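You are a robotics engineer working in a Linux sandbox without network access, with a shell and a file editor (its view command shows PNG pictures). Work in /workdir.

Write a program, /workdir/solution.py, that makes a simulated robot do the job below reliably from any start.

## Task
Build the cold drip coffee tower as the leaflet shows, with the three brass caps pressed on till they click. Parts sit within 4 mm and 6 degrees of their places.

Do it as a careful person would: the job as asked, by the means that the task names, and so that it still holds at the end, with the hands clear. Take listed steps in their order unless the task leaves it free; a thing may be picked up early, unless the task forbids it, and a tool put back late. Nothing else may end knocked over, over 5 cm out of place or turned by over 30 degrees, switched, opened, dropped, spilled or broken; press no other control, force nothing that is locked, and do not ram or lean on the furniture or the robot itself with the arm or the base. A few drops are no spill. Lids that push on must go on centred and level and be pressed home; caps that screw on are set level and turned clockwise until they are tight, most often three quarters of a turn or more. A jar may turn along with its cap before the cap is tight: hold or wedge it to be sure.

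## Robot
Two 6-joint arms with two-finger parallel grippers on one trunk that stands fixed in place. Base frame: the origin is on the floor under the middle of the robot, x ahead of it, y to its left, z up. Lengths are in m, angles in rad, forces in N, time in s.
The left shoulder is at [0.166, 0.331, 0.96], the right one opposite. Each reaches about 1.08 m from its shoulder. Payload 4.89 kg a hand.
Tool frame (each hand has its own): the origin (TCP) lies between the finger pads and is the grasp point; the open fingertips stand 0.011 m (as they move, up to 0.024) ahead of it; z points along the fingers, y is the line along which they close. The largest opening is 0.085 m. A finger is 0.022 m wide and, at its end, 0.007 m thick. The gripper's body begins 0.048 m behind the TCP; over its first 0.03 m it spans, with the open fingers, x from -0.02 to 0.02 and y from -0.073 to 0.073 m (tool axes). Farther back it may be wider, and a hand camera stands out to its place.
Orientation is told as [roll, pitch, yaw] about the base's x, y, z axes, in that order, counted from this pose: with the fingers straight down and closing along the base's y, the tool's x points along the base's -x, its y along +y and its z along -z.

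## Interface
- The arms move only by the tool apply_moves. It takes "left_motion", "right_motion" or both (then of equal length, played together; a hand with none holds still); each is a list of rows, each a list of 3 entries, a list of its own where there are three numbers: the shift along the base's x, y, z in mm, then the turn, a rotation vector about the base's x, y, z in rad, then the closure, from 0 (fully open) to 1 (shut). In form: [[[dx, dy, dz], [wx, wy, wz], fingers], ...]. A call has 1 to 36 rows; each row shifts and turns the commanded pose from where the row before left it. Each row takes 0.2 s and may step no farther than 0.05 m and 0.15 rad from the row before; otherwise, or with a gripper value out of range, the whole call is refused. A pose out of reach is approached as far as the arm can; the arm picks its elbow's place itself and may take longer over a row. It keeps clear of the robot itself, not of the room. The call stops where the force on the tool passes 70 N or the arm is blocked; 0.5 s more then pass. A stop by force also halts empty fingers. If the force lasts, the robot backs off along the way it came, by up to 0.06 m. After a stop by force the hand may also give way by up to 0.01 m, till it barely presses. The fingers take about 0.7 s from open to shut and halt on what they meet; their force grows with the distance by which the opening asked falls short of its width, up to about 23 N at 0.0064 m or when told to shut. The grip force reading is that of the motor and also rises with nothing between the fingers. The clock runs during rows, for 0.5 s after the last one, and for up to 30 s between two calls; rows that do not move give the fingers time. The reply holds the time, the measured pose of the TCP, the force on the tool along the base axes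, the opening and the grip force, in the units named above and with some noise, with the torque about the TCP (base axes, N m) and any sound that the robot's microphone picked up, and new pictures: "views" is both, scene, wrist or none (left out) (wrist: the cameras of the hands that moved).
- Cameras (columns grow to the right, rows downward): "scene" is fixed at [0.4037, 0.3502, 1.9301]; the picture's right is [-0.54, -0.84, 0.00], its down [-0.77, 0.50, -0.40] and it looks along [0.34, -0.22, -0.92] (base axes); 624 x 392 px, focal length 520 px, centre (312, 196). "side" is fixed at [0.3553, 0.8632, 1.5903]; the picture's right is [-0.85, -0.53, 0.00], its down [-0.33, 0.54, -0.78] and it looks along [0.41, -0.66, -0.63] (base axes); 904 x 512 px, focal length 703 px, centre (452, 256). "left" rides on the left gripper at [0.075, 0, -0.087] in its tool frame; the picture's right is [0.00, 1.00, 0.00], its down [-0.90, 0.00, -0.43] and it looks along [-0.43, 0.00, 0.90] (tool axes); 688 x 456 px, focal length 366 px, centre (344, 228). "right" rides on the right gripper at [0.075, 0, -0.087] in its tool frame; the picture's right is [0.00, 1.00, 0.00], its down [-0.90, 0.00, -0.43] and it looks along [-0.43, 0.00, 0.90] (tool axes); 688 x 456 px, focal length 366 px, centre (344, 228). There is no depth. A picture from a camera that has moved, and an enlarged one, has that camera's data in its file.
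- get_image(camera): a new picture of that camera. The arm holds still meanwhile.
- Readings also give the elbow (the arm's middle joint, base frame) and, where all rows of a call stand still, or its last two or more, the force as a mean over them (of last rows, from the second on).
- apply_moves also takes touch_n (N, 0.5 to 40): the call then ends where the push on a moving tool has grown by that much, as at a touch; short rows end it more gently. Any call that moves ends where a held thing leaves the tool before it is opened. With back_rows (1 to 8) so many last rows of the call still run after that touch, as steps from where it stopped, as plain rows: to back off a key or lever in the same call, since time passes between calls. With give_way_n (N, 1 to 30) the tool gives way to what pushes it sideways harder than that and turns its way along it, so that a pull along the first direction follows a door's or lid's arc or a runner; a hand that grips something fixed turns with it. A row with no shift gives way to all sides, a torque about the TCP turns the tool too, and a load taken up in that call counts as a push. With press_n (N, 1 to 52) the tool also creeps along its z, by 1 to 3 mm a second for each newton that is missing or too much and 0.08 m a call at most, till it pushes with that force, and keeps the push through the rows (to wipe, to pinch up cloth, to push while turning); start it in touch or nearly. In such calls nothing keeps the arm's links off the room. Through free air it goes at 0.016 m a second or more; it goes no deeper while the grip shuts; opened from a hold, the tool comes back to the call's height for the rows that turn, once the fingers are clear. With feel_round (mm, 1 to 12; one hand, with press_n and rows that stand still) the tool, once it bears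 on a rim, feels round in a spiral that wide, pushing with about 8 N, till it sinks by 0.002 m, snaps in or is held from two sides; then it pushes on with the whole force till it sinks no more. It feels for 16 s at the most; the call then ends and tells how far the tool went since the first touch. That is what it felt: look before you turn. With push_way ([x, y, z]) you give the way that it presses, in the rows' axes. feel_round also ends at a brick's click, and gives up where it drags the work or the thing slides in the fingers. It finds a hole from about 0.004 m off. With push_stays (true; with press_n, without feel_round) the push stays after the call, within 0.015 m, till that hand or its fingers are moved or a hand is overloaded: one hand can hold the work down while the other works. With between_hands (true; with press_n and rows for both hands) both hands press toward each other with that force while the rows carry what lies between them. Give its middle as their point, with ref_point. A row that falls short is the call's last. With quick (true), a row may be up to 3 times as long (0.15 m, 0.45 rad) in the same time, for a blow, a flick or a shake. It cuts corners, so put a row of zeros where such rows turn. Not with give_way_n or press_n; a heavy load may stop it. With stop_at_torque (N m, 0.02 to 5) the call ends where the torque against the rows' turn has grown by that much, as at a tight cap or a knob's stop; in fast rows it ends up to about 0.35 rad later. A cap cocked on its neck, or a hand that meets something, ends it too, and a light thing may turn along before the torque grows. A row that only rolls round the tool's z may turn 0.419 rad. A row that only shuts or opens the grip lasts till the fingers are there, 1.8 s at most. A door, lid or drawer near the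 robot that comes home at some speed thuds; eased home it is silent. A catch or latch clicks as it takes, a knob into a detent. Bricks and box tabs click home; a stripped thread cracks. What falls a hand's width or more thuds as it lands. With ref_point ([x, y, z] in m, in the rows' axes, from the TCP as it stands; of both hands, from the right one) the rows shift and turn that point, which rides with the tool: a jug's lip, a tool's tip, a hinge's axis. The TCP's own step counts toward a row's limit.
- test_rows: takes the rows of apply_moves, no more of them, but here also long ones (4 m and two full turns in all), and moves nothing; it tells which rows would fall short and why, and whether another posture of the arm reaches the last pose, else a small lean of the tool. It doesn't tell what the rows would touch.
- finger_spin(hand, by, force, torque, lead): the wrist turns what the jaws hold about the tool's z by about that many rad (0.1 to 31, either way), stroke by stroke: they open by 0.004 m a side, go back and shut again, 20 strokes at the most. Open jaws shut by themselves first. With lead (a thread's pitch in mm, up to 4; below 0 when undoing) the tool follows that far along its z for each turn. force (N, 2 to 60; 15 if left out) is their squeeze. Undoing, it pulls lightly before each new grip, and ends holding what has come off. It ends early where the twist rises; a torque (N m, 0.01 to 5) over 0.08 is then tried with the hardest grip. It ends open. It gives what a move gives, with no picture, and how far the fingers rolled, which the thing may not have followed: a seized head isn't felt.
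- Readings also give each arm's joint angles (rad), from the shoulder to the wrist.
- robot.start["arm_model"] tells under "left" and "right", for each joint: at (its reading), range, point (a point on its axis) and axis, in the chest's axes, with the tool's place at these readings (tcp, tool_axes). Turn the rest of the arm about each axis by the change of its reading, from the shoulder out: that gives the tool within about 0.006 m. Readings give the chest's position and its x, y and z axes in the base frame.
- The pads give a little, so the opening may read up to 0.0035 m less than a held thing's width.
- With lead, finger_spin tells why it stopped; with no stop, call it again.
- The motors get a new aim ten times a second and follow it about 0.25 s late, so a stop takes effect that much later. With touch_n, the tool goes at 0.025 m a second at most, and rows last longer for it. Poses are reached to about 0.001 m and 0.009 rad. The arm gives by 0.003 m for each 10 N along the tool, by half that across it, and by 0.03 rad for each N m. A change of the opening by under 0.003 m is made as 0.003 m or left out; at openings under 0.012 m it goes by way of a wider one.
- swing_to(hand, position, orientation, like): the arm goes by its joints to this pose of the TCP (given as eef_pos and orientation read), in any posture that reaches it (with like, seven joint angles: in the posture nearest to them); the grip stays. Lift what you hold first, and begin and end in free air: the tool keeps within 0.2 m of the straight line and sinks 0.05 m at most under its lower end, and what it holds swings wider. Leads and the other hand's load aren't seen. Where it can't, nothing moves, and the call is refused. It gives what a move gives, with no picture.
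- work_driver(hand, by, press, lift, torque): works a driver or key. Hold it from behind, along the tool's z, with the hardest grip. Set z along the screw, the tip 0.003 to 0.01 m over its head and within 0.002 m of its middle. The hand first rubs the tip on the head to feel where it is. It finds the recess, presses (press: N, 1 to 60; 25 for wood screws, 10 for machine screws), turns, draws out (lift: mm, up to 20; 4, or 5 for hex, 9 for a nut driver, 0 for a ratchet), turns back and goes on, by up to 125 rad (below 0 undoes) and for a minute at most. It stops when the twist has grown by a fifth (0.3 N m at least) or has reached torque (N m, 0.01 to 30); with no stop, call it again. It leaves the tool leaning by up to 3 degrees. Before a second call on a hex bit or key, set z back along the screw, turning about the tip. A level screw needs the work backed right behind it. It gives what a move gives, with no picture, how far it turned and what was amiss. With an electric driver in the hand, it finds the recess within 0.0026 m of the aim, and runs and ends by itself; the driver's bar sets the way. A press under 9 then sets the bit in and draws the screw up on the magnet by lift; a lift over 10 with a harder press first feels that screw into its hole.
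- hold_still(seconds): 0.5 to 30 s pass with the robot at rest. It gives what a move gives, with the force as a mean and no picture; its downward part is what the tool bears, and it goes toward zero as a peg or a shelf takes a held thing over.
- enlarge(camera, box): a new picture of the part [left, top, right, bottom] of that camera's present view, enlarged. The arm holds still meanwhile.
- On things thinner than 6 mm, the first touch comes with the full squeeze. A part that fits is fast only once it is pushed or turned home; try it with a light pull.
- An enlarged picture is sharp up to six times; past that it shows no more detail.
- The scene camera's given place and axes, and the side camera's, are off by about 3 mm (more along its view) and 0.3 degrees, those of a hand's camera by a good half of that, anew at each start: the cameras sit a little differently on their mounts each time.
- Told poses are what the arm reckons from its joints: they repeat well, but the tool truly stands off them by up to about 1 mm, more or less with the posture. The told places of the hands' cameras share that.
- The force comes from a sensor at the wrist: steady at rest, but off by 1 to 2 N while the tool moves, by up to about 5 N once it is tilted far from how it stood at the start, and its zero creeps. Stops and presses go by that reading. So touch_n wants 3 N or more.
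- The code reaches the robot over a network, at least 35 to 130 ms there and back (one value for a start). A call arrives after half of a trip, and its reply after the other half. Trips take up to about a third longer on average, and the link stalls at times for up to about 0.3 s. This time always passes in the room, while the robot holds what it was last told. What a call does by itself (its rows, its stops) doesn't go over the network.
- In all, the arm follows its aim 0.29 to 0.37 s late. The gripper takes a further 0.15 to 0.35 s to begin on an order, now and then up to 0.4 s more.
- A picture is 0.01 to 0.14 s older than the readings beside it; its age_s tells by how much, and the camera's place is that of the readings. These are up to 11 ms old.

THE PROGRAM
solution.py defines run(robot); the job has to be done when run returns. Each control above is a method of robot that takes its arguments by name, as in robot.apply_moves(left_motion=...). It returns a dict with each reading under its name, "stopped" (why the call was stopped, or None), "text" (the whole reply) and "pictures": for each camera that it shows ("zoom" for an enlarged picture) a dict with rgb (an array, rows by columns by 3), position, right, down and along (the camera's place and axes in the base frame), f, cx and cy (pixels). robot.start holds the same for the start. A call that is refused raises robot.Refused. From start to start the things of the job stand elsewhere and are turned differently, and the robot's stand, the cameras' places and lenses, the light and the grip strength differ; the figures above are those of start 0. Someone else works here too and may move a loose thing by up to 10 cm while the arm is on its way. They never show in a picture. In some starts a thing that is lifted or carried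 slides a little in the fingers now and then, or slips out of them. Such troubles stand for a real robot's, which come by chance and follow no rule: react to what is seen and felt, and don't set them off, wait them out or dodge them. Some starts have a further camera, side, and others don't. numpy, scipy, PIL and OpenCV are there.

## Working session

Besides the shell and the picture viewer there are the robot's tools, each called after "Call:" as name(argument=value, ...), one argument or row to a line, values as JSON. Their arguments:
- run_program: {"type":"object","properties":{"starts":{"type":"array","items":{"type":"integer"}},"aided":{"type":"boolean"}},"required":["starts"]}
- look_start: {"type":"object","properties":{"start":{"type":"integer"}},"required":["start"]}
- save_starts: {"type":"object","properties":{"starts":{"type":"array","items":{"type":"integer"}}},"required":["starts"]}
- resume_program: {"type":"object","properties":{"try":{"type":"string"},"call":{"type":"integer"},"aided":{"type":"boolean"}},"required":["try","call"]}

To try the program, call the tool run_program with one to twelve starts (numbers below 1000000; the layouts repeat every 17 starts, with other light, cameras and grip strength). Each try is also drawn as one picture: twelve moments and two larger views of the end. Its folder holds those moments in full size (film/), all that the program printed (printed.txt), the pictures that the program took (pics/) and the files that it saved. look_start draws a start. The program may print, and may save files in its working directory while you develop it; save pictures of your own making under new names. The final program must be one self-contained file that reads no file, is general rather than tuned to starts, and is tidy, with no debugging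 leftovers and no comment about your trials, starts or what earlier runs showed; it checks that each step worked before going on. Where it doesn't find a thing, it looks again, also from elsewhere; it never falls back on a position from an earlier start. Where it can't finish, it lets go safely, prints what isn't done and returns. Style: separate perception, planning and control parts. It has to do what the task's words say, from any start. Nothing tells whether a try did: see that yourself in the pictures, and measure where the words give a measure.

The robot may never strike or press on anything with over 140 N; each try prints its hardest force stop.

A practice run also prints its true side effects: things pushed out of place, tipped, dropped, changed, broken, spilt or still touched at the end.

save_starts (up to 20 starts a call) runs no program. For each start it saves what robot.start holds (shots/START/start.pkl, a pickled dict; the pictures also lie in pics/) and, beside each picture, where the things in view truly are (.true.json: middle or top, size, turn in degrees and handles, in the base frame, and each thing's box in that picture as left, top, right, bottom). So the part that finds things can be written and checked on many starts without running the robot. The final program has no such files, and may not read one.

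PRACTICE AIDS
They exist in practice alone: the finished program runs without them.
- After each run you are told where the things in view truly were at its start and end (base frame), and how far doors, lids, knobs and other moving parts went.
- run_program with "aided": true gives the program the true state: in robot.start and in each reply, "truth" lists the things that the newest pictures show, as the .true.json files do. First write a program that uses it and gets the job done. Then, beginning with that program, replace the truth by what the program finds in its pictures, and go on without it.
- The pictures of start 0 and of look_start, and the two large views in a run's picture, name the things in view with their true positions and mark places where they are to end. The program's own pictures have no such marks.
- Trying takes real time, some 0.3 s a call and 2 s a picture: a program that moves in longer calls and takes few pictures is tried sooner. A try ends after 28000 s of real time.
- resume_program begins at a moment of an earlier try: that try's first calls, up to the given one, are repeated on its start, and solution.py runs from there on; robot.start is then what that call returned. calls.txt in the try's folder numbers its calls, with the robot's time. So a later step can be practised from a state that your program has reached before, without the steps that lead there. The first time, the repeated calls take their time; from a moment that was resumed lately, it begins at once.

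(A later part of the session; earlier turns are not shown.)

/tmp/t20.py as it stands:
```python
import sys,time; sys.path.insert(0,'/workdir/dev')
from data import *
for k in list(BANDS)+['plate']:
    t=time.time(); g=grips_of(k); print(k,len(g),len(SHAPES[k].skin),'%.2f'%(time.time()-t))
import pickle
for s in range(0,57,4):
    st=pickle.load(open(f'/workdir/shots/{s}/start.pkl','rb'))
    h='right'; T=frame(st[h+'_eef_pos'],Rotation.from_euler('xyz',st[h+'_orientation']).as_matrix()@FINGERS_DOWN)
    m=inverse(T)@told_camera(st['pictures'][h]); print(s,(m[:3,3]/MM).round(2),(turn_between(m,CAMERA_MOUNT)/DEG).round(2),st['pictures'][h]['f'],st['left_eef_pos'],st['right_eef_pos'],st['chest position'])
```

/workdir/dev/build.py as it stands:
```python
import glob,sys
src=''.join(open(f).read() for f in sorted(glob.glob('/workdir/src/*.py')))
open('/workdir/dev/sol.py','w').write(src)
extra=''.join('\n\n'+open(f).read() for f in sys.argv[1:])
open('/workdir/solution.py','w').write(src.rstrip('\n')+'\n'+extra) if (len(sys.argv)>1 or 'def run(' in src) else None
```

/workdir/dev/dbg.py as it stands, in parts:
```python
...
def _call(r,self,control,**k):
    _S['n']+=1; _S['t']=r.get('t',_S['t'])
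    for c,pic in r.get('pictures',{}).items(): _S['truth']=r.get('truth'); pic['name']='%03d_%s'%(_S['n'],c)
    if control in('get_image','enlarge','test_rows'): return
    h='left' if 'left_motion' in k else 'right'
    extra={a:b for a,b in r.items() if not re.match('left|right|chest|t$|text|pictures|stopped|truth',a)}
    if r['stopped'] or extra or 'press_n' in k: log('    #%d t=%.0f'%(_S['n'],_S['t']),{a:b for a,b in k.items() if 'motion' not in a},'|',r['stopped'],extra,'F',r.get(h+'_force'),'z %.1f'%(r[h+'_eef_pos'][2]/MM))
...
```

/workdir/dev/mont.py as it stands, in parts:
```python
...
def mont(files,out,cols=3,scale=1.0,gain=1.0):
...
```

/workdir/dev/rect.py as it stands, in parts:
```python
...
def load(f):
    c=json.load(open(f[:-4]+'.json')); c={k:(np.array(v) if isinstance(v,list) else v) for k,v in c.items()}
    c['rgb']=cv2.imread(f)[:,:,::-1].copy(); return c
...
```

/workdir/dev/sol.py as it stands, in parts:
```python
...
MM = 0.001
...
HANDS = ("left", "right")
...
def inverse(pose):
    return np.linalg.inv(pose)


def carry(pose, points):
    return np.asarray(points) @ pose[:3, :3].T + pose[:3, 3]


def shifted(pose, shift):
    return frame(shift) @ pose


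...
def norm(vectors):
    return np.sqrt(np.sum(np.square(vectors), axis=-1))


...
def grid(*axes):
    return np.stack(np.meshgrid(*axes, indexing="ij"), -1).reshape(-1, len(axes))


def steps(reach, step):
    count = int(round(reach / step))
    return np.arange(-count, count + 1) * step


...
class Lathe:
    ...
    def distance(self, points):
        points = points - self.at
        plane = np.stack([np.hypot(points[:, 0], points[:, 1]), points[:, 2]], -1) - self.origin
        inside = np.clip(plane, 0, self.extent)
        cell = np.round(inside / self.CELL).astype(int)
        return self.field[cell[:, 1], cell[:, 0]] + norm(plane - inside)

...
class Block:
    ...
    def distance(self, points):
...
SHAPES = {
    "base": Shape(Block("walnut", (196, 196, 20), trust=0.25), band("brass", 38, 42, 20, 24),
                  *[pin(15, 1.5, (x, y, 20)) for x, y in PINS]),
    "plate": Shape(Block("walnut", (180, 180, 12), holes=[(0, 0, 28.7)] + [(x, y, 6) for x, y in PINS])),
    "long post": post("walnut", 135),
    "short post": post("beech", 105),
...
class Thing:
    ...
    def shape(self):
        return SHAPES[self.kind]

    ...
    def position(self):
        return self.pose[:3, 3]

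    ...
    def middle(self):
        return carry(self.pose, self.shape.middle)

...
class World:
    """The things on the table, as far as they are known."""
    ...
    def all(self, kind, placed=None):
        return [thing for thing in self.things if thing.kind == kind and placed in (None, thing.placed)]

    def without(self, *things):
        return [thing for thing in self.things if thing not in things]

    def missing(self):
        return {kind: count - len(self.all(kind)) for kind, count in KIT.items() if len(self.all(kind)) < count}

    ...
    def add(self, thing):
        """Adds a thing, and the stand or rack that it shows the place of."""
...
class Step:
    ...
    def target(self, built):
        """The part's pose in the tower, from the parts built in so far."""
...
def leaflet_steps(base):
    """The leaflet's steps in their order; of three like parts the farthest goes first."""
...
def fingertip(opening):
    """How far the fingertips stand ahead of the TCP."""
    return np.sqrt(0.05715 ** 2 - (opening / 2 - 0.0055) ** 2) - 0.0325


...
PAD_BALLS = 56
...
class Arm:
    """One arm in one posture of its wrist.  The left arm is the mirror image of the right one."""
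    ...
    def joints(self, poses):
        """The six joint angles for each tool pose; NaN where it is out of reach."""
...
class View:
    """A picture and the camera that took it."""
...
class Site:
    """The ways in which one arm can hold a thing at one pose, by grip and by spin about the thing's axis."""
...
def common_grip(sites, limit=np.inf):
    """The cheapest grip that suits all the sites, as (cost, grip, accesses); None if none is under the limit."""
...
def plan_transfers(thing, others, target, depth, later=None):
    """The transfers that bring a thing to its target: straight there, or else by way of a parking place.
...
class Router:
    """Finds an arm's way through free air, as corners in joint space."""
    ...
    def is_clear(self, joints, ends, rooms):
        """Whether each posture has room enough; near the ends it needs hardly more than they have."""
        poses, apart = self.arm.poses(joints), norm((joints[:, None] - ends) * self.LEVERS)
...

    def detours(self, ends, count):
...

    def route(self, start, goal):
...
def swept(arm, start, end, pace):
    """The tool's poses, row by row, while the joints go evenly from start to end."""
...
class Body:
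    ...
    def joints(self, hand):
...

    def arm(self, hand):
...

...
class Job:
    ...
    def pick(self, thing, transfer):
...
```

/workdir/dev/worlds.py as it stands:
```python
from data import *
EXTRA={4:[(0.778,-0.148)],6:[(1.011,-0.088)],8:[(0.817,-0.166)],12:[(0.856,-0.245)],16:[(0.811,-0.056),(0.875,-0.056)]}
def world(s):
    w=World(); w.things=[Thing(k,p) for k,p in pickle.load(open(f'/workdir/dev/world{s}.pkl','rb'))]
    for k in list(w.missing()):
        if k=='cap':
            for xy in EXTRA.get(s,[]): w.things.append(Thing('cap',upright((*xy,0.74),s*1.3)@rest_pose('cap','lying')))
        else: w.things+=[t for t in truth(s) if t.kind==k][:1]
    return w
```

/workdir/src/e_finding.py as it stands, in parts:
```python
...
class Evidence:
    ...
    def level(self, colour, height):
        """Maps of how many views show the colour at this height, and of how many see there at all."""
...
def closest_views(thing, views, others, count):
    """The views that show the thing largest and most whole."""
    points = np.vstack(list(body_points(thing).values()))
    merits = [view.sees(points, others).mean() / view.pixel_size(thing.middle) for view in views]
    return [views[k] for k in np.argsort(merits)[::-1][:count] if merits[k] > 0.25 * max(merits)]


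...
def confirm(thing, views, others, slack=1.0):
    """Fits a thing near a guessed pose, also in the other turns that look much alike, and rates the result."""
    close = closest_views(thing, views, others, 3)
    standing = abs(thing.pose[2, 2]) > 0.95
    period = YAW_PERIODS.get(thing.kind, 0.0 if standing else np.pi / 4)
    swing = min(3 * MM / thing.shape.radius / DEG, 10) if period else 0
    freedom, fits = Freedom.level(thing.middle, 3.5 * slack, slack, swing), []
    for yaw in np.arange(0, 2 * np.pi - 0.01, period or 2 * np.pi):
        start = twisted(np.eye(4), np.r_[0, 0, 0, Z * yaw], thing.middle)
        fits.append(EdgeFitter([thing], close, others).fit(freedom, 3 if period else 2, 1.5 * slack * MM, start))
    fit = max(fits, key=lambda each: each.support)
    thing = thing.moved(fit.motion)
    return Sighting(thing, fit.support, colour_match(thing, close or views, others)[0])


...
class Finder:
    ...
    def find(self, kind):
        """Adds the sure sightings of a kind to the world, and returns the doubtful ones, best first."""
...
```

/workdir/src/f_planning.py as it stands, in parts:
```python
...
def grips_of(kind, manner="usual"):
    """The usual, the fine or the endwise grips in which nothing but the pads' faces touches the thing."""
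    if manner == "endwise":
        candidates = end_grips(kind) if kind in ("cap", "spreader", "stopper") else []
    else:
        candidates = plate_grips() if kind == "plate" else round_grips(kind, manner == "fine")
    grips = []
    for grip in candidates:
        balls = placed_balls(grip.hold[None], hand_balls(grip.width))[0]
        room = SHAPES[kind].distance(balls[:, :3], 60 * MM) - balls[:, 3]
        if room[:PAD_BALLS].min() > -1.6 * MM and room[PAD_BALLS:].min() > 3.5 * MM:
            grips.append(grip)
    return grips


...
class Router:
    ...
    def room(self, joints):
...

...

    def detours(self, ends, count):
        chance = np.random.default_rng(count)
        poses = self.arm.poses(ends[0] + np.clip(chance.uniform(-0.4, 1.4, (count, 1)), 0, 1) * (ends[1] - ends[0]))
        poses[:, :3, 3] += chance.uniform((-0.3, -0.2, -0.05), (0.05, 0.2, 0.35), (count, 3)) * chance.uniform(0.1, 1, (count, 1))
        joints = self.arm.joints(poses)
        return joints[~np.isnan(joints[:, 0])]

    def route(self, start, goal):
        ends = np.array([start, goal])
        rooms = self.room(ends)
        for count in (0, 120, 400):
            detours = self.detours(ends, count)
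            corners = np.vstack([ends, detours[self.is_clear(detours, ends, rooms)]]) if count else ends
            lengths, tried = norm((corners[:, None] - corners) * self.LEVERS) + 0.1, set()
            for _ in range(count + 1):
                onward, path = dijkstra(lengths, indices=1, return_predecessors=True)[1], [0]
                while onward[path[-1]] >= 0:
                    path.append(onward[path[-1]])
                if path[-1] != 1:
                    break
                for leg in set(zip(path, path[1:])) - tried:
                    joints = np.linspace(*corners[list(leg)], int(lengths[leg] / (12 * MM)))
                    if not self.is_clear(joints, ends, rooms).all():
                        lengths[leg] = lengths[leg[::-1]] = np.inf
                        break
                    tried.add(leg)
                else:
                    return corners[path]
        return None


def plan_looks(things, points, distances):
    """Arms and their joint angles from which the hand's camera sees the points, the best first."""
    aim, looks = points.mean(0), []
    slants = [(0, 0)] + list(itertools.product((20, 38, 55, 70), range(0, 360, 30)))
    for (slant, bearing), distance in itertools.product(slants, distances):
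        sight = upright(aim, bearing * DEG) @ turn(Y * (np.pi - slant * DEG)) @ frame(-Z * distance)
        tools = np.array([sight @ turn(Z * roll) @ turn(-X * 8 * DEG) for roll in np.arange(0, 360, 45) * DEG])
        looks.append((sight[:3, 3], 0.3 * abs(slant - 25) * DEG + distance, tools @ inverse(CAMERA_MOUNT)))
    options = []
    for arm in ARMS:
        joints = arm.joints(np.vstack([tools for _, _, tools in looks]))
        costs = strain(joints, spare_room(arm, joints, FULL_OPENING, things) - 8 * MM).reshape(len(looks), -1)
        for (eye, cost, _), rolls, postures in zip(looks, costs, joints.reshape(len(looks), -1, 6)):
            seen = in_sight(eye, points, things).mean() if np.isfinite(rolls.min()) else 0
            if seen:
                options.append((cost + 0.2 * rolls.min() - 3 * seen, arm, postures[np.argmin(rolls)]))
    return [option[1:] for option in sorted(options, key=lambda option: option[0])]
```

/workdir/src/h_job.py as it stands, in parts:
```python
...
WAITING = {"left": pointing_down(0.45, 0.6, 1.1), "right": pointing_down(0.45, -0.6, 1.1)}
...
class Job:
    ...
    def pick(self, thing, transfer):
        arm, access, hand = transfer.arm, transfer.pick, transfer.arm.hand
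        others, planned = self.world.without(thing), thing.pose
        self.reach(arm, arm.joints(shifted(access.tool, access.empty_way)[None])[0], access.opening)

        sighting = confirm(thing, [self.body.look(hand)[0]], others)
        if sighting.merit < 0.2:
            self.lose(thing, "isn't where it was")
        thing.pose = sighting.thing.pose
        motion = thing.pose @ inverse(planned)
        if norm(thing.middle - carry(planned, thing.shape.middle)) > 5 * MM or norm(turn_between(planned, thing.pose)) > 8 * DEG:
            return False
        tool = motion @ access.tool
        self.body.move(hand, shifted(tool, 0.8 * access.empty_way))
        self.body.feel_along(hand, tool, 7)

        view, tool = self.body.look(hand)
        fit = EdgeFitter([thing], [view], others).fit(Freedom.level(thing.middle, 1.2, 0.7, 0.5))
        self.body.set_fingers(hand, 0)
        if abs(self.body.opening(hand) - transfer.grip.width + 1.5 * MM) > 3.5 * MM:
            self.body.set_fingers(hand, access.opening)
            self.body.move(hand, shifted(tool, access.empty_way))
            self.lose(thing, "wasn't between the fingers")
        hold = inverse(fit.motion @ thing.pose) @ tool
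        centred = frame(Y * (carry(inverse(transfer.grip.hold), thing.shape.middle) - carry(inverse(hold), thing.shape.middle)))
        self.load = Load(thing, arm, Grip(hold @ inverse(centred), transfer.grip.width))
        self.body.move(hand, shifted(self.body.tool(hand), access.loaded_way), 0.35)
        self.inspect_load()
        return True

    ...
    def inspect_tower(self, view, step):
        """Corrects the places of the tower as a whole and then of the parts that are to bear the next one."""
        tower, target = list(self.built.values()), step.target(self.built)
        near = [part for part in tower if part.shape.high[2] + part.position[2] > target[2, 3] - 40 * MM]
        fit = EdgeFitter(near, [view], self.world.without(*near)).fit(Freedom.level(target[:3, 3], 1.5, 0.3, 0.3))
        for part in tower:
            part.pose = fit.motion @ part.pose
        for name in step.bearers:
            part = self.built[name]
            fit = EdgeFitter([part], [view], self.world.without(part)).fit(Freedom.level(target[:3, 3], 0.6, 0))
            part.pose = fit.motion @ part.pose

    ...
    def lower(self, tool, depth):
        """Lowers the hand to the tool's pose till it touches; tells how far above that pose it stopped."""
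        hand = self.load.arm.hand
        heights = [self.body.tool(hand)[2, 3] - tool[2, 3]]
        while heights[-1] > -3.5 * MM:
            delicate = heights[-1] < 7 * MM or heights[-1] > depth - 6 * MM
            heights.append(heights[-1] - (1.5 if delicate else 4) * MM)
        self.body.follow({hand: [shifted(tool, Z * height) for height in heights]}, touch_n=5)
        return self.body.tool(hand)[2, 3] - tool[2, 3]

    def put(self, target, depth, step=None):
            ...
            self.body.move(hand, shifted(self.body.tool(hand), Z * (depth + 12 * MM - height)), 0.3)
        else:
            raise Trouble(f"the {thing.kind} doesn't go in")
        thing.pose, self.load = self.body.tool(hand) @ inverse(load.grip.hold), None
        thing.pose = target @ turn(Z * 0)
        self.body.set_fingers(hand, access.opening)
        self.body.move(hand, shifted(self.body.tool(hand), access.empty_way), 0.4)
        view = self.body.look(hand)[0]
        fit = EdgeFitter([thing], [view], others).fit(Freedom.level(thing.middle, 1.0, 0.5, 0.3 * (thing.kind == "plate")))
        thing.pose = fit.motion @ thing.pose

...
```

Call:
run_program(
  starts=[3],
  aided=true,
)

```text
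start 3: the program ran to its end; ended at 55 s after 26 calls; force stops 0; side effects: none; picture: runs/012_start3/film.png
truly, at the start (base frame, m): tower base middle [0.853, 0.08, 0.757], turned -90.0 degrees; long post middle [0.775, 0.54, 0.831], turned -90.0 degrees; short post middle [0.775, 0.48, 0.816], turned -90.0 degrees; long post middle [0.835, 0.54, 0.831], turned -90.0 degrees; short post middle [0.835, 0.48, 0.816], turned -90.0 degrees; long post middle [0.895, 0.54, 0.831], turned -90.0 degrees; short post middle [0.895, 0.48, 0.816], turned -90.0 degrees; tower plate middle [0.75, 0.32, 0.771], turned -90.0 degrees; tower plate middle [0.96, 0.32, 0.771], turned 90.0 degrees; carafe middle [0.675, 0.089, 0.781], turned 117.0 degrees; drip funnel middle [0.95, -0.3, 0.808], turned -90.0 degrees; coffee chamber middle [0.813, -0.408, 0.78], turned 86.0 degrees; filter sieve middle [0.714, -0.11, 0.771], turned -178.0 degrees; drip spreader middle [0.714, -0.41, 0.752], turned 60.0 degrees; water globe middle [0.95, -0.115, 0.833], turned -90.0 degrees; globe stopper middle [0.683, -0.321, 0.749], turned -81.0 degrees
truly, at the end (base frame, m): tower base middle [0.853, 0.08, 0.757], turned -90.0 degrees; long post middle [0.775, 0.54, 0.831], turned -90.0 degrees; short post middle [0.775, 0.48, 0.816], turned -90.0 degrees; long post middle [0.835, 0.54, 0.831], turned -90.0 degrees; short post middle [0.835, 0.48, 0.816], turned -90.0 degrees; long post middle [0.895, 0.54, 0.831], turned -90.0 degrees; short post middle [0.895, 0.48, 0.816], turned -90.0 degrees; tower plate middle [0.75, 0.32, 0.771], turned -90.0 degrees; tower plate middle [0.96, 0.32, 0.771], turned 90.0 degrees; carafe middle [0.675, 0.09, 0.781], turned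 117.0 degrees; drip funnel middle [0.95, -0.3, 0.808], turned -90.0 degrees; coffee chamber middle [0.813, -0.408, 0.78], turned 86.0 degrees; filter sieve middle [0.714, -0.11, 0.771], turned -178.0 degrees; drip spreader middle [0.714, -0.41, 0.752], turned 60.0 degrees; water globe middle [0.95, -0.115, 0.833], turned -90.0 degrees; globe stopper middle [0.683, -0.321, 0.749], turned -81.0 degrees
the carafe wasn't between the fingers
Traceback (most recent call last):
  File "solution.py", line 1007, in find
    for batch in self.guesses(kind, self.world.missing()[kind]):
                 ~~~~~~~~~~~~^^^^^^^^^^^^^^^^^^^^^^^^^^^^^^^^^^
  File "solution.py", line 1002, in guesses
    yield evidence.candidates(kind, rest, TABLE_HEIGHT + height, floor, 2 * count + 1)
          ~~~~~~~~~~~~~~~~~~~^^^^^^^^^^^^^^^^^^^^^^^^^^^^^^^^^^^^^^^^^^^^^^^^^^^^^^^^^
  File "solution.py", line 934, in candidates
    inside = np.prod([self.share(colour, carry(pose, points), stride) for colour, points in samples.items()], 0)
                      ~~~~~~~~~~^^^^^^^^^^^^^^^^^^^^^^^^^^^^^^^^^^^^^
  File "solution.py", line 912, in share
    total = total + self.level(colour, z)[row:row + self.CELLS[0]:stride, column:column + self.CELLS[1]:stride]
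                    ~~~~~~~~~~~~~~~~~~~~~^^^^^^^^^^^^^^^^^^^^^^^^^^^^^^^^^^^^^^^^^^^^^^^^^^^^^^^^^^^^^^^^^^^^^^
TypeError: 'int' object is not subscriptable
built 0 t=55
```

```bash
cd /workdir && cat runs/012_start3/log.txt | head -30; cat runs/012_start3/calls.txt | cut -c1-150 | tail -16; ls runs/012_start3/pics | grep png | tr '\n' ' '; grep -c '' solution.py
```

```text
STEP carafe #16 t=23 real=41 cpu=14
  plan carafe [676.7  90.1 779.7] l22/h76/1.4
      fit 020_left carafe 1 d [ 0.3 -0.6 -0.1] w [0. 0. 0.] sup 0.74 n 274 lean 0.0 err [ 1.9  0.5 -1.4] tilt 0
      fit 023_left carafe 1 d [-0.1 -0.3  0.1] w [ 0.  0. -0.] sup 0.52 n 283 lean 0.0 err [ 1.8  0.2 -1.3] tilt 0
    shut #24 56.199999999999996 24.6
  !! #26 the carafe wasn't between the fingers
Traceback (most recent call last):
  File "solution.py", line 1874, in run
    try: _run(robot)
         ~~~~^^^^^^^
  File "solution.py", line 1813, in run
    Job(robot).build()
    ~~~~~~~~~~~~~~~~^^
  File "solution.py", line 1806, in build
    self.fit_part(step)
    ~~~~~~~~~~~~~^^^^^^
  File "solution.py", line 1828, in g
    r=f(*a,**k)
  File "solution.py", line 1761, in fit_part
    self.search([], near=self.lost_at)
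    ~~~~~~~~~~~^^^^^^^^^^^^^^^^^^^^^^^
  File "solution.py", line 1622, in search
    doubtful = [sighting.thing for kind in self.world.missing() for sighting in finder.find(kind) if views]
                                                                                ~~~~~~~~~~~^^^^^^
  File "solution.py", line 1007, in find
    for batch in self.guesses(kind, self.world.missing()[kind]):
                 ~~~~~~~~~~~~^^^^^^^^^^^^^^^^^^^^^^^^^^^^^^^^^^
  File "solution.py", line 1002, in guesses
    yield evidence.candidates(kind, rest, TABLE_HEIGHT + height, floor, 2 * count + 1)
          ~~~~~~~~~~~~~~~~~~~^^^^^^^^^^^^^^^^^^^^^^^^^^^^^^^^^^^^^^^^^^^^^^^^^^^^^^^^^
11 16.6 s apply_moves
12 17.5 s apply_moves
13 18.4 s apply_moves
14 21.0 s apply_moves
15 21.9 s apply_moves
16 22.8 s apply_moves
17 38.0 s apply_moves
18 39.3 s apply_moves
19 41.8 s apply_moves
20 42.6 s apply_moves
21 44.0 s apply_moves
22 48.3 s apply_moves
23 49.2 s apply_moves
24 51.3 s apply_moves
25 52.8 s apply_moves
26 54.8 s apply_moves
000_left.png 000_right.png 000_scene.png 000_side.png 002_scene.png 003_left.png 004_right.png 006_left.png 008_right.png 010_left.png 011_right.png 014_left.png 015_right.png 018_left.png 019_right.png 024_left.png 028_left.png 1878
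```

```bash
cd /workdir && python - <<'E'
p='/workdir/src/f_planning.py'; s=open(p).read()
s=s.replace('''        if room[:PAD_BALLS].min() > -1.6 * MM and room[PAD_BALLS:].min() > 3.5 * MM:
''','''        faces = grid(steps(11, 1.375) * MM, [-grip.width / 2, grip.width / 2], fingertip(grip.width) - np.r_[0:37:2] * MM)
        pressed_in = -SHAPES[kind].distance(carry(grip.hold, faces), 1 * MM).min()
        if pressed_in < 0.45 * MM and room[PAD_BALLS:].min() > 3.5 * MM:
''')
open(p,'w').write(s)
p='/workdir/src/e_finding.py'; s=open(p).read()
s=s.replace("Freedom.level(thing.middle, 3.5 * slack, slack, swing)","Freedom.level(thing.middle, 3.5 * slack, slack - 1, swing)")
open(p,'w').write(s)
p='/workdir/src/h_job.py'; s=open(p).read()
s=s.replace("doubtful = [sighting.thing for kind in self.world.missing() for sighting in finder.find(kind) if views]","doubtful = [sighting.thing for kind in self.world.missing() if views for sighting in finder.find(kind)]")
s=s.replace("Freedom.level(thing.middle, 1.2, 0.7, 0.5)","Freedom.level(thing.middle, 1.2, 0, 0.5)").replace("Freedom.level(thing.middle, 1.0, 0.5, 0.3","Freedom.level(thing.middle, 1.0, 0, 0.3").replace("Freedom.level(target[:3, 3], 1.5, 0.3, 0.3)","Freedom.level(target[:3, 3], 1.5, 0, 0.3)")
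s=s.replace("transfer.grip.width + 1.5 * MM) > 3.5 * MM","transfer.grip.width + 1 * MM) > 4 * MM")
open(p,'w').write(s)
p='/workdir/dev/dbg.py'; s=open(p).read()
s=s.replace("pic['name']='%03d_%s'%(_S['n'],c)","_S[c]=_S.get(c,0)+1; pic['name']='%s%d'%(c,_S[c])")
open(p,'w').write(s)
E
python dev/build.py dev/dbg.py; python /tmp/t20.py | head -12
```

```text
long post 266 140 0.11
short post 198 124 0.08
carafe 78 283 0.06
funnel 180 99 0.04
chamber 122 199 0.05
sieve 162 139 0.04
spreader 15 77 0.04
cap 180 48 0.04
globe 10 337 0.05
stopper 180 86 0.04
needle 254 88 0.05
plate 272 246 0.07
```

Call:
run_program(
  starts=[3,4],
  aided=true,
)

```text
start 3: the program ran to its end; ended at 131 s after 64 calls; force stops 0; side effects: drip long is still touched; picture: runs/013_start3/film.png
truly, at the start (base frame, m): tower base middle [0.853, 0.08, 0.757], turned -90.0 degrees; long post middle [0.775, 0.54, 0.831], turned -90.0 degrees; short post middle [0.775, 0.48, 0.816], turned -90.0 degrees; long post middle [0.835, 0.54, 0.831], turned -90.0 degrees; short post middle [0.835, 0.48, 0.816], turned -90.0 degrees; long post middle [0.895, 0.54, 0.831], turned -90.0 degrees; short post middle [0.895, 0.48, 0.816], turned -90.0 degrees; tower plate middle [0.75, 0.32, 0.771], turned -90.0 degrees; tower plate middle [0.96, 0.32, 0.771], turned 90.0 degrees; carafe middle [0.675, 0.089, 0.781], turned 117.0 degrees; drip funnel middle [0.95, -0.3, 0.808], turned -90.0 degrees; coffee chamber middle [0.813, -0.408, 0.78], turned 86.0 degrees; filter sieve middle [0.714, -0.11, 0.771], turned -178.0 degrees; drip spreader middle [0.714, -0.41, 0.752], turned 60.0 degrees; water globe middle [0.95, -0.115, 0.833], turned -90.0 degrees; globe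 stopper middle [0.683, -0.321, 0.749], turned -81.0 degrees
truly, at the end (base frame, m): tower base middle [0.853, 0.08, 0.757], turned -90.0 degrees; long post middle [0.775, 0.539, 0.867], turned -90.0 degrees; short post middle [0.775, 0.48, 0.816], turned -90.0 degrees; long post middle [0.835, 0.54, 0.831], turned -90.0 degrees; short post middle [0.835, 0.48, 0.816], turned -90.0 degrees; long post middle [0.895, 0.54, 0.831], turned -90.0 degrees; short post middle [0.895, 0.48, 0.816], turned -90.0 degrees; tower plate middle [0.75, 0.32, 0.771], turned -90.0 degrees; tower plate middle [0.96, 0.32, 0.771], turned 90.0 degrees; carafe middle [0.853, 0.081, 0.801], turned 117.0 degrees; drip funnel middle [0.853, 0.081, 0.836], turned -35.0 degrees; coffee chamber middle [0.813, -0.408, 0.78], turned 86.0 degrees; filter sieve middle [0.714, -0.11, 0.771], turned -178.0 degrees; drip spreader middle [0.714, -0.41, 0.752], turned 60.0 degrees; water globe middle [0.95, -0.115, 0.833], turned -90.0 degrees; globe stopper middle [0.683, -0.321, 0.749], turned -81.0 degrees
Not done: no free way for the left hand
built 2 t=131

start 4: the program ran to its end; ended at 124 s after 41 calls; force stops 0; side effects: none; picture: runs/013_start4/film.png
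truly, at the start (base frame, m): tower base middle [0.886, 0.042, 0.757], turned 7.0 degrees; long post middle [0.775, 0.49, 0.831], turned -90.0 degrees; short post middle [0.775, 0.43, 0.816], turned -90.0 degrees; long post middle [0.835, 0.49, 0.831], turned -90.0 degrees; short post middle [0.835, 0.43, 0.816], turned -90.0 degrees; long post middle [0.895, 0.49, 0.831], turned -90.0 degrees; short post middle [0.895, 0.43, 0.816], turned -90.0 degrees; tower plate middle [0.75, 0.27, 0.771], turned -90.0 degrees; tower plate middle [0.96, 0.27, 0.771], turned 90.0 degrees; carafe middle [0.707, -0.193, 0.781], turned -23.0 degrees; drip funnel middle [0.95, -0.35, 0.808], turned -90.0 degrees; coffee chamber middle [0.95, -0.265, 0.801], turned -90.0 degrees; filter sieve middle [1.028, -0.441, 0.771], turned 91.0 degrees; drip spreader middle [0.836, -0.421, 0.752], turned 51.0 degrees; water globe middle [0.95, -0.165, 0.833], turned -90.0 degrees; globe stopper middle [0.81, -0.268, 0.749], turned -27.0 degrees
truly, at the end (base frame, m): tower base middle [0.886, 0.042, 0.757], turned 7.0 degrees; long post middle [0.775, 0.49, 0.831], turned -90.0 degrees; short post middle [0.775, 0.43, 0.816], turned -90.0 degrees; long post middle [0.835, 0.49, 0.831], turned -90.0 degrees; short post middle [0.835, 0.43, 0.816], turned -90.0 degrees; long post middle [0.895, 0.49, 0.831], turned -90.0 degrees; short post middle [0.895, 0.43, 0.816], turned -90.0 degrees; tower plate middle [0.75, 0.27, 0.771], turned -90.0 degrees; tower plate middle [0.96, 0.27, 0.771], turned 90.0 degrees; carafe middle [0.707, -0.193, 0.781], turned -23.0 degrees; drip funnel middle [0.95, -0.35, 0.808], turned -90.0 degrees; coffee chamber middle [0.95, -0.265, 0.801], turned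 -90.0 degrees; filter sieve middle [1.028, -0.441, 0.771], turned 91.0 degrees; drip spreader middle [0.836, -0.421, 0.752], turned 51.0 degrees; water globe middle [0.95, -0.165, 0.833], turned -90.0 degrees; globe stopper middle [0.81, -0.268, 0.749], turned -27.0 degrees
Not done: no free way for the right hand
built -1 t=124
```

```bash
cd /workdir && cat runs/013_start3/log.txt | cut -c1-170; cat runs/013_start4/log.txt | cut -c1-200
```

```text
STEP carafe #16 t=23 real=48 cpu=13
  plan carafe [676.6  90.2 781. ] l22/h86/1.7
      fit left6 carafe 1 d [-0.4 -0.5  0. ] w [0. 0. 0.] sup 0.72 n 272 lean 0.0 err [1.1 0.8 0. ] tilt 0
      fit left7 carafe 1 d [-0.5 -0.2  0. ] w [0. 0. 0.] sup 0.53 n 283 lean 0.0 err [0.6 0.6 0. ] tilt 0
    shut #24 53.199999999999996 24.9
      fit left8 carafe 1 d [ 0.2 -0.  -0.4] w [ 0.   0.1 -0. ] sup 0.55 n 262 lean 0.1 err [ 1.   0.6 -0.6] tilt 0
      fit left8 carafe 1 d [ 0.8 -0.1 -0.9] w [ 0.   0.2 -0. ] sup 0.56 n 261 lean 0.2 err [ 1.5  0.6 -1.1] tilt 0
      fit left9 carafe 1 d [ 0.3 -0.  -0.2] w [ 0.   0.1 -0. ] sup 0.61 n 258 lean 0.2 err [ 1.   1.1 -0.9] tilt 0
      fit left9 carafe 1 d [ 0.5 -0.1 -0.4] w [ 0. -0. -0.] sup 0.60 n 261 lean 0.2 err [ 1.4  1.1 -1.1] tilt 0
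      fit left9 base 1 d [-0.2 -0.1  0. ] w [ 0.  0. -0.] sup 0.59 n 246 lean 0.0 err [1.  1.1 0.5] tilt 0
      fit left9 base 1 d [-0. -0.  0.] w [0. 0. 0.] sup 0.59 n 246 lean 0.0 err [1.  1.1 0.5] tilt 0
      fit left10 carafe 1 d [ 0.1 -0.  -0.1] w [ 0.   0.2 -0. ] sup 0.60 n 258 lean 0.2 err [ 0.9  0.9 -1.1] tilt 0
      fit left10 carafe 1 d [ 0.3 -0.1 -0.2] w [ 0.  -0.1 -0. ] sup 0.59 n 260 lean 0.3 err [ 1.3  0.9 -1.3] tilt 0
      fit left10 base 1 d [-0. -0.  0.] w [ 0.  0. -0.] sup 0.62 n 245 lean 0.0 err [1.  1.1 0.5] tilt 0
      fit left10 base 1 d [-0. -0.  0.] w [0. 0. 0.] sup 0.62 n 245 lean 0.0 err [1.  1.1 0.5] tilt 0
    lowered to -1.0 lateral [-0.3  0.4]
      fit left11 carafe 1 d [-0.4  0.6  0. ] w [0. 0. 0.] sup 0.66 n 273 lean 0.0 err [0.5 0.7 0. ] tilt 0
STEP funnel #35 t=69 real=103 cpu=14
  plan funnel [ 950.2 -300.3  808. ] r22/h49/3.0
      fit right6 funnel 1 d [-0.1 -0.4  0. ] w [0. 0. 0.] sup 0.66 n 208 lean 0.0 err [ 0.1 -0.7  0. ] tilt 0
      fit right7 funnel 1 d [-0.3 -0.1  0. ] w [0. 0. 0.] sup 0.50 n 203 lean 0.0 err [-0.2 -0.8  0. ] tilt 0
    shut #43 55.9 24.9
      fit right8 funnel 1 d [-0.   0.   0.3] w [-0.  -0.5  0. ] sup 0.49 n 196 lean 0.5 err [-0.1 -0.3  0. ] tilt 1
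      fit right8 funnel 1 d [0.2 0.  0.1] w [ 0. -1.  0.] sup 0.49 n 197 lean 1.0 err [ 0.3 -0.3 -0.1] tilt 1
      fit right9 funnel 1 d [ 0.1 -0.1 -0.1] w [ 0.  -0.1 -0. ] sup 0.52 n 198 lean 0.3 err [ 0.1 -0.6  0.2] tilt 1
      fit right9 funnel 1 d [ 0.1 -0.1 -0.1] w [ 0.  -0.1 -0. ] sup 0.52 n 198 lean 0.3 err [ 0.2 -0.6  0.2] tilt 1
      fit right9 carafe 1 d [-0.6 -1.1  0. ] w [0. 0. 0.] sup 0.66 n 254 lean 0.0 err [-0.  -0.4  0. ] tilt 0
      fit right9 carafe 1 d [-0.  -0.1  0. ] w [0. 0. 0.] sup 0.66 n 254 lean 0.0 err [-0.1 -0.4  0. ] tilt 0
      fit right10 funnel 1 d [-0.1 -0.   0.1] w [ 0. -0. -0.] sup 0.55 n 198 lean 0.2 err [ 0.1 -0.7 -0.1] tilt 1
      fit right10 funnel 1 d [-0.1 -0.   0.2] w [ 0.1  0.1 -0. ] sup 0.57 n 199 lean 0.3 err [-0.  -0.7  0. ] tilt 1
      fit right10 carafe 1 d [ 0.1 -0.   0. ] w [0. 0. 0.] sup 0.64 n 228 lean 0.0 err [ 0.  -0.5  0. ] tilt 0
      fit right10 carafe 1 d [ 0. -0.  0.] w [0. 0. 0.] sup 0.65 n 228 lean 0.0 err [ 0.  -0.5  0. ] tilt 0
    #51 t=104 {'touch_n': 5} | stopped in row 18 (right hand): the force on the tool changed by as much as was asked; the commanded pose now lies on the row's line, as fa
    lowered to 0.8 lateral [ 0.2 -0.1]
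      fit right11 funnel 1 d [ 0.2 -0.   0. ] w [0. 0. 0.] sup 0.61 n 208 lean 0.0 err [ 0.2 -0.5  0. ] tilt 0
STEP long post 2 #54 t=109 real=160 cpu=15
  plan long post [778.2 541.5 831. ] l22/h133/1.9
      fit left12 long post 1 d [-1.3 -0.6  0. ] w [0. 0. 0.] sup 0.74 n 190 lean 0.0 err [1.9 0.8 0. ] tilt 0
      fit left13 long post 1 d [-0.2  0.1  0. ] w [0. 0. 0.] sup 0.61 n 190 lean 0.0 err [1.6 0.9 0. ] tilt 0
    shut #62 22.8 25.1
      fit left14 long post 1 d [0.1 0.1 0.2] w [ 0.3  0.  -0. ] sup 0.85 n 159 lean 0.3 err [ 1.8  1.4 -0.8] tilt 0
      fit left14 long post 1 d [0.1 0.1 0.2] w [ 0.3  0.  -0. ] sup 0.84 n 159 lean 0.3 err [ 1.8  1.4 -0.8] tilt 0
  !! #64 no free way for the left hand
END #64 t=131 real=191 cpu=20
  look [ 787.8 -148.3  751.5] 14 ('right6', array([ 737.3, -120. ,  913.2])) {'cap': 1}
  look [1060.  540.  752.] 37 ('left6', array([995.7, 504. , 957.2])) {'cap': 1}
  look [1066.9 -200.7  752. ] 29 ('right7', array([ 963.4, -200.4, 1034. ])) {'cap': 1}
  look [1085.2  -60.   752. ] 27 ('left7', array([950.9, -58.2, 924.2])) {'cap': 1}
  look [1085.8   79.2  752. ] 24 ('left8', array([1084.5,  324. ,  922.9])) {'cap': 1}
  look [1005.2  300.   752. ] 23 ('left9', array([1004. ,  376. ,  956.7])) {'cap': 1}
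  look [731.2 302.5 752. ] 16 ('left10', array([627.8, 479.5, 828. ])) {'cap': 1}
  look [860.  278.7 752. ] 15 ('left11', array([859.2, 352. , 957.5])) {'cap': 1}
  look [ 989.2 -370.8  752. ] 13 ('right8', array([ 809.6, -267.7,  828.1])) {'cap': 1}
  !! #41 no free way for the right hand
END #41 t=124 real=155 cpu=27
```

```bash
cd /workdir && cat > dev/rp.py <<'E'
"""helpers to replay a run offline"""
from data import *; from viz import draw
import os
def picfile(run,name):
    import re; c,k=re.match(r'([a-z]+)(\d+)',name).groups()
    fs=sorted(glob.glob(f'/workdir/runs/{run}/pics/*_{c}.png'),key=lambda f:int(os.path.basename(f).split('_')[0])); fs=[f for f in fs if not os.path.basename(f).startswith('000_')]
    return fs[int(k)-1]
def state(run,n):
    s=pickle.load(open(f'/workdir/runs/{run}/state{n:03d}.pkl','rb')); w=World(); w.things=[Thing(*t) for t in s['things']]
    return w,{k:w.things[i] for k,i in s['built'].items()},s
def recs(run): return pickle.load(open(f'/workdir/runs/{run}/recs.pkl','rb'))
def view_of(run,r): return View(load(picfile(run,r['name'])),r['camera'],r['blockers'],r['grey'])
def things(l): return [Thing(*t) for t in l]
def show(run,names,out='/tmp/o.png',cols=3,scale=0.7):
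    from mont import mont; mont([picfile(run,n) for n in names],out,cols,scale,1.3)
E
cat > /tmp/t26.py <<'E'
import sys,time; sys.path.insert(0,'/workdir/dev')
from rp import *
np.set_printoptions(precision=3,suppress=True,linewidth=170)
w,b,s=state('013_start3',54); st=leaflet_steps(b['base'])[2]; th=min(w.all('long post'),key=lambda t:t.middle[0])
O=w.without(th); p=plan_transfers(th,O,st.target(b),0.015)[0]; arm=p.arm
acc=common_grip([Site(arm,Thing(th.kind,p.target),O,[p.grip],0.015,step=5)])[2][0]
q=arm.joints(np.array([shifted(p.pick.tool,p.pick.loaded_way),shifted(acc.tool,acc.loaded_way)]))
R=Router(arm,O,p.grip.width,carry(inverse(p.grip.hold),th.shape.skin)); print(q,R.room(q),p.pick.loaded_way,acc.loaded_way)
d=R.detours(q,120); print(len(d),R.is_clear(d,q,R.room(q)).sum()); t=time.time(); print(R.route(*q),time.time()-t)
show('013_start4',['right6'],scale=1.3)
E
python /tmp/t26.py
```

```text
[[-0.366  0.509  1.674  2.565  1.532 -0.097]
 [ 0.227  0.973  0.812  2.169  1.558 -0.033]] [0.017 0.017] [0.    0.    0.036] [0.    0.    0.036]
119 104
None 3.064301013946533
```

View /tmp/o.png

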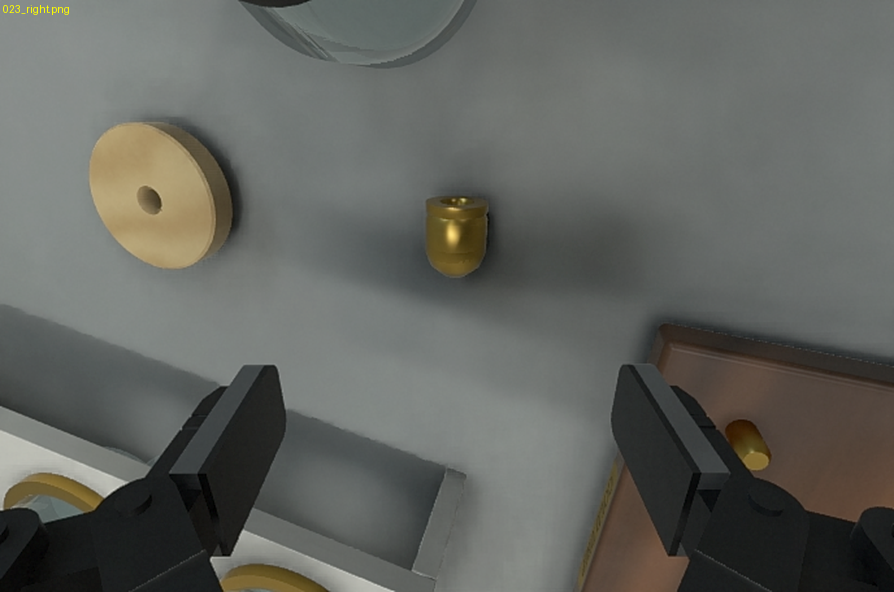

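```bash
cd /workdir && python - <<'E'
p='/workdir/src/f_planning.py'; s=open(p).read()
a=s.index("    def detours(self"); b=s.index("def plan_looks")
s=s[:a]+'''    def detours(self, ends, count):
        """Postures above and before the two ends, and so many by chance about the way between them."""
        chance = np.random.default_rng(count)
        shifts = grid([0, -0.06, -0.16], [0], [0, 0.03, 0.07, 0.12, 0.18, 0.27])[1:]
        shares = np.r_[np.repeat([0, 1], len(shifts)), np.clip(chance.uniform(-0.4, 1.4, count), 0, 1)]
        poses = self.arm.poses(ends[0] + shares[:, None] * (ends[1] - ends[0]))
        strays = chance.uniform((-0.3, -0.2, -0.05), (0.05, 0.2, 0.35), (count, 3)) * chance.uniform(0.1, 1, (count, 1))
        poses[:, :3, 3] += np.vstack([shifts, shifts, strays])
        joints = self.arm.joints(poses)
        return joints[~np.isnan(joints[:, 0])]

    def route(self, start, goal):
        ends = np.array([start, goal])
        rooms = self.room(ends)
        for count in (0, 30, 90):
            detours = self.detours(ends, count)
            corners = np.vstack([ends, detours[self.is_clear(detours, ends, rooms)]])
            lengths, clear = norm((corners[:, None] - corners) * self.LEVERS) + 0.1, set()
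            while True:
                onward, path = dijkstra(lengths, indices=1, return_predecessors=True)[1], [0]
                while onward[path[-1]] >= 0:
                    path.append(onward[path[-1]])
                if path[-1] != 1:
                    break
                for leg in sorted(set(zip(path, path[1:])) - clear, key=min):
                    joints = np.linspace(*corners[list(leg)], int(lengths[leg] / (12 * MM)))
                    if not all(self.is_clear(part, ends, rooms).all() for part in (joints[3::6], joints)):
                        lengths[leg] = lengths[leg[::-1]] = np.inf
                        break
                    clear.add(leg)
                else:
                    return corners[path]
        return None


'''+s[b:]
open(p,'w').write(s)
p='/workdir/src/e_finding.py'; s=open(p).read()
s=s.replace("merits[k] > 0.25 * max(merits)","merits[k] > 0.6 * max(merits)")
open(p,'w').write(s)
p='/workdir/src/h_job.py'; s=open(p).read()
s=s.replace("while heights[-1] > -3.5 * MM:","while heights[-1] > -7 * MM:").replace("(1.5 if delicate else 4)","(1.3 if delicate else 4)")
open(p,'w').write(s)
E
python dev/build.py dev/dbg.py; python /tmp/t26.py
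cat > /tmp/t27.py <<'E'
import sys,time; sys.path.insert(0,'/workdir/dev')
from worlds import *
np.set_printoptions(precision=3,suppress=True,linewidth=170)
for s in map(int,sys.argv[1:]):
    w=world(s); built={'base':w.all('base')[0]}; line=[]; t0=time.time(); Q={h:Arm(h).joints(WAITING[h][None])[0] for h in HANDS}; W=dict(Q); tr=0; L=0
    def go(arm,q,things,op,load=np.zeros((0,3)),tag=''):
        global tr,L
        t=time.time(); r=Router(arm,things,op,load).route(Q[arm.hand],q); dt=time.time()-t; tr+=dt
        if r is None or dt>1.5: line.append(f'{st.name} {tag} {"FAIL" if r is None else len(r)} {dt:.1f}s')
        else: L+=sum(len(swept(arm,a,b,1)) for a,b in zip(r,r[1:]))
        Q[arm.hand]=q
    for st in leaflet_steps(built['base']):
        T=st.target(built); c=sorted(w.all(st.kind,False),key=lambda t:t.position[0])
        if not c: continue
        th=c[0]; O=w.without(th)
        for p in plan_transfers(th,O,T,st.depth*MM):
            arm=p.arm; J=lambda T: arm.joints(T[None])[0]
            for h in HANDS:
                if h!=arm.hand and Q[h] is not W[h]: go(Arm(h),W[h],w.things,0.085,tag='park')
            go(arm,J(shifted(p.pick.tool,p.pick.empty_way)),w.things,p.pick.opening,tag='to')
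            acc=common_grip([Site(arm,Thing(th.kind,p.target),O,[p.grip],p.depth,step=5)])[2][0]
            Q[arm.hand]=J(shifted(p.pick.tool,p.pick.loaded_way))
            go(arm,J(shifted(acc.tool,acc.loaded_way)),O,p.grip.width,carry(inverse(p.grip.hold),th.shape.skin),'carry')
            th.pose=p.target; Q[arm.hand]=J(shifted(acc.tool,acc.empty_way))
        th.pose=T; th.placed=True; built[st.name]=th
    print(s,'%.0fs route %.0fs rows %d'%(time.time()-t0,tr,L),'; '.join(line),flush=True)
E
export OMP_NUM_THREADS=1 OPENBLAS_NUM_THREADS=1; (python /tmp/t27.py 0 1 2 3 4 5 6 7 8 > /tmp/a.txt &  python /tmp/t27.py 9 10 11 12 13 14 15 16 > /tmp/b.txt; wait); cat /tmp/a.txt /tmp/b.txt
```

```text
[[-0.366  0.509  1.674  2.565  1.532 -0.097]
 [ 0.227  0.973  0.812  2.169  1.558 -0.033]] [0.017 0.017] [0.    0.    0.036] [0.    0.    0.036]
152 135
[[-0.366  0.509  1.674  2.565  1.532 -0.097]
 [-0.366  0.38   1.525  2.288  1.532 -0.097]
 [ 0.227  0.973  0.812  2.169  1.558 -0.033]] 0.05241703987121582
0 6s route 2s rows 793 
1 5s route 2s rows 922 
2 14s route 4s rows 882 
3 8s route 5s rows 959 
4 7s route 4s rows 829 
5 6s route 3s rows 944 
6 8s route 3s rows 804 
7 6s route 3s rows 874 
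8 8s route 5s rows 882 
9 6s route 3s rows 901 
10 5s route 2s rows 846 
11 9s route 4s rows 741 
12 12s route 3s rows 872 
13 10s route 4s rows 957 
14 7s route 4s rows 963 
15 7s route 3s rows 1004 
16 9s route 4s rows 959 cap 1 to FAIL 0.4s
```

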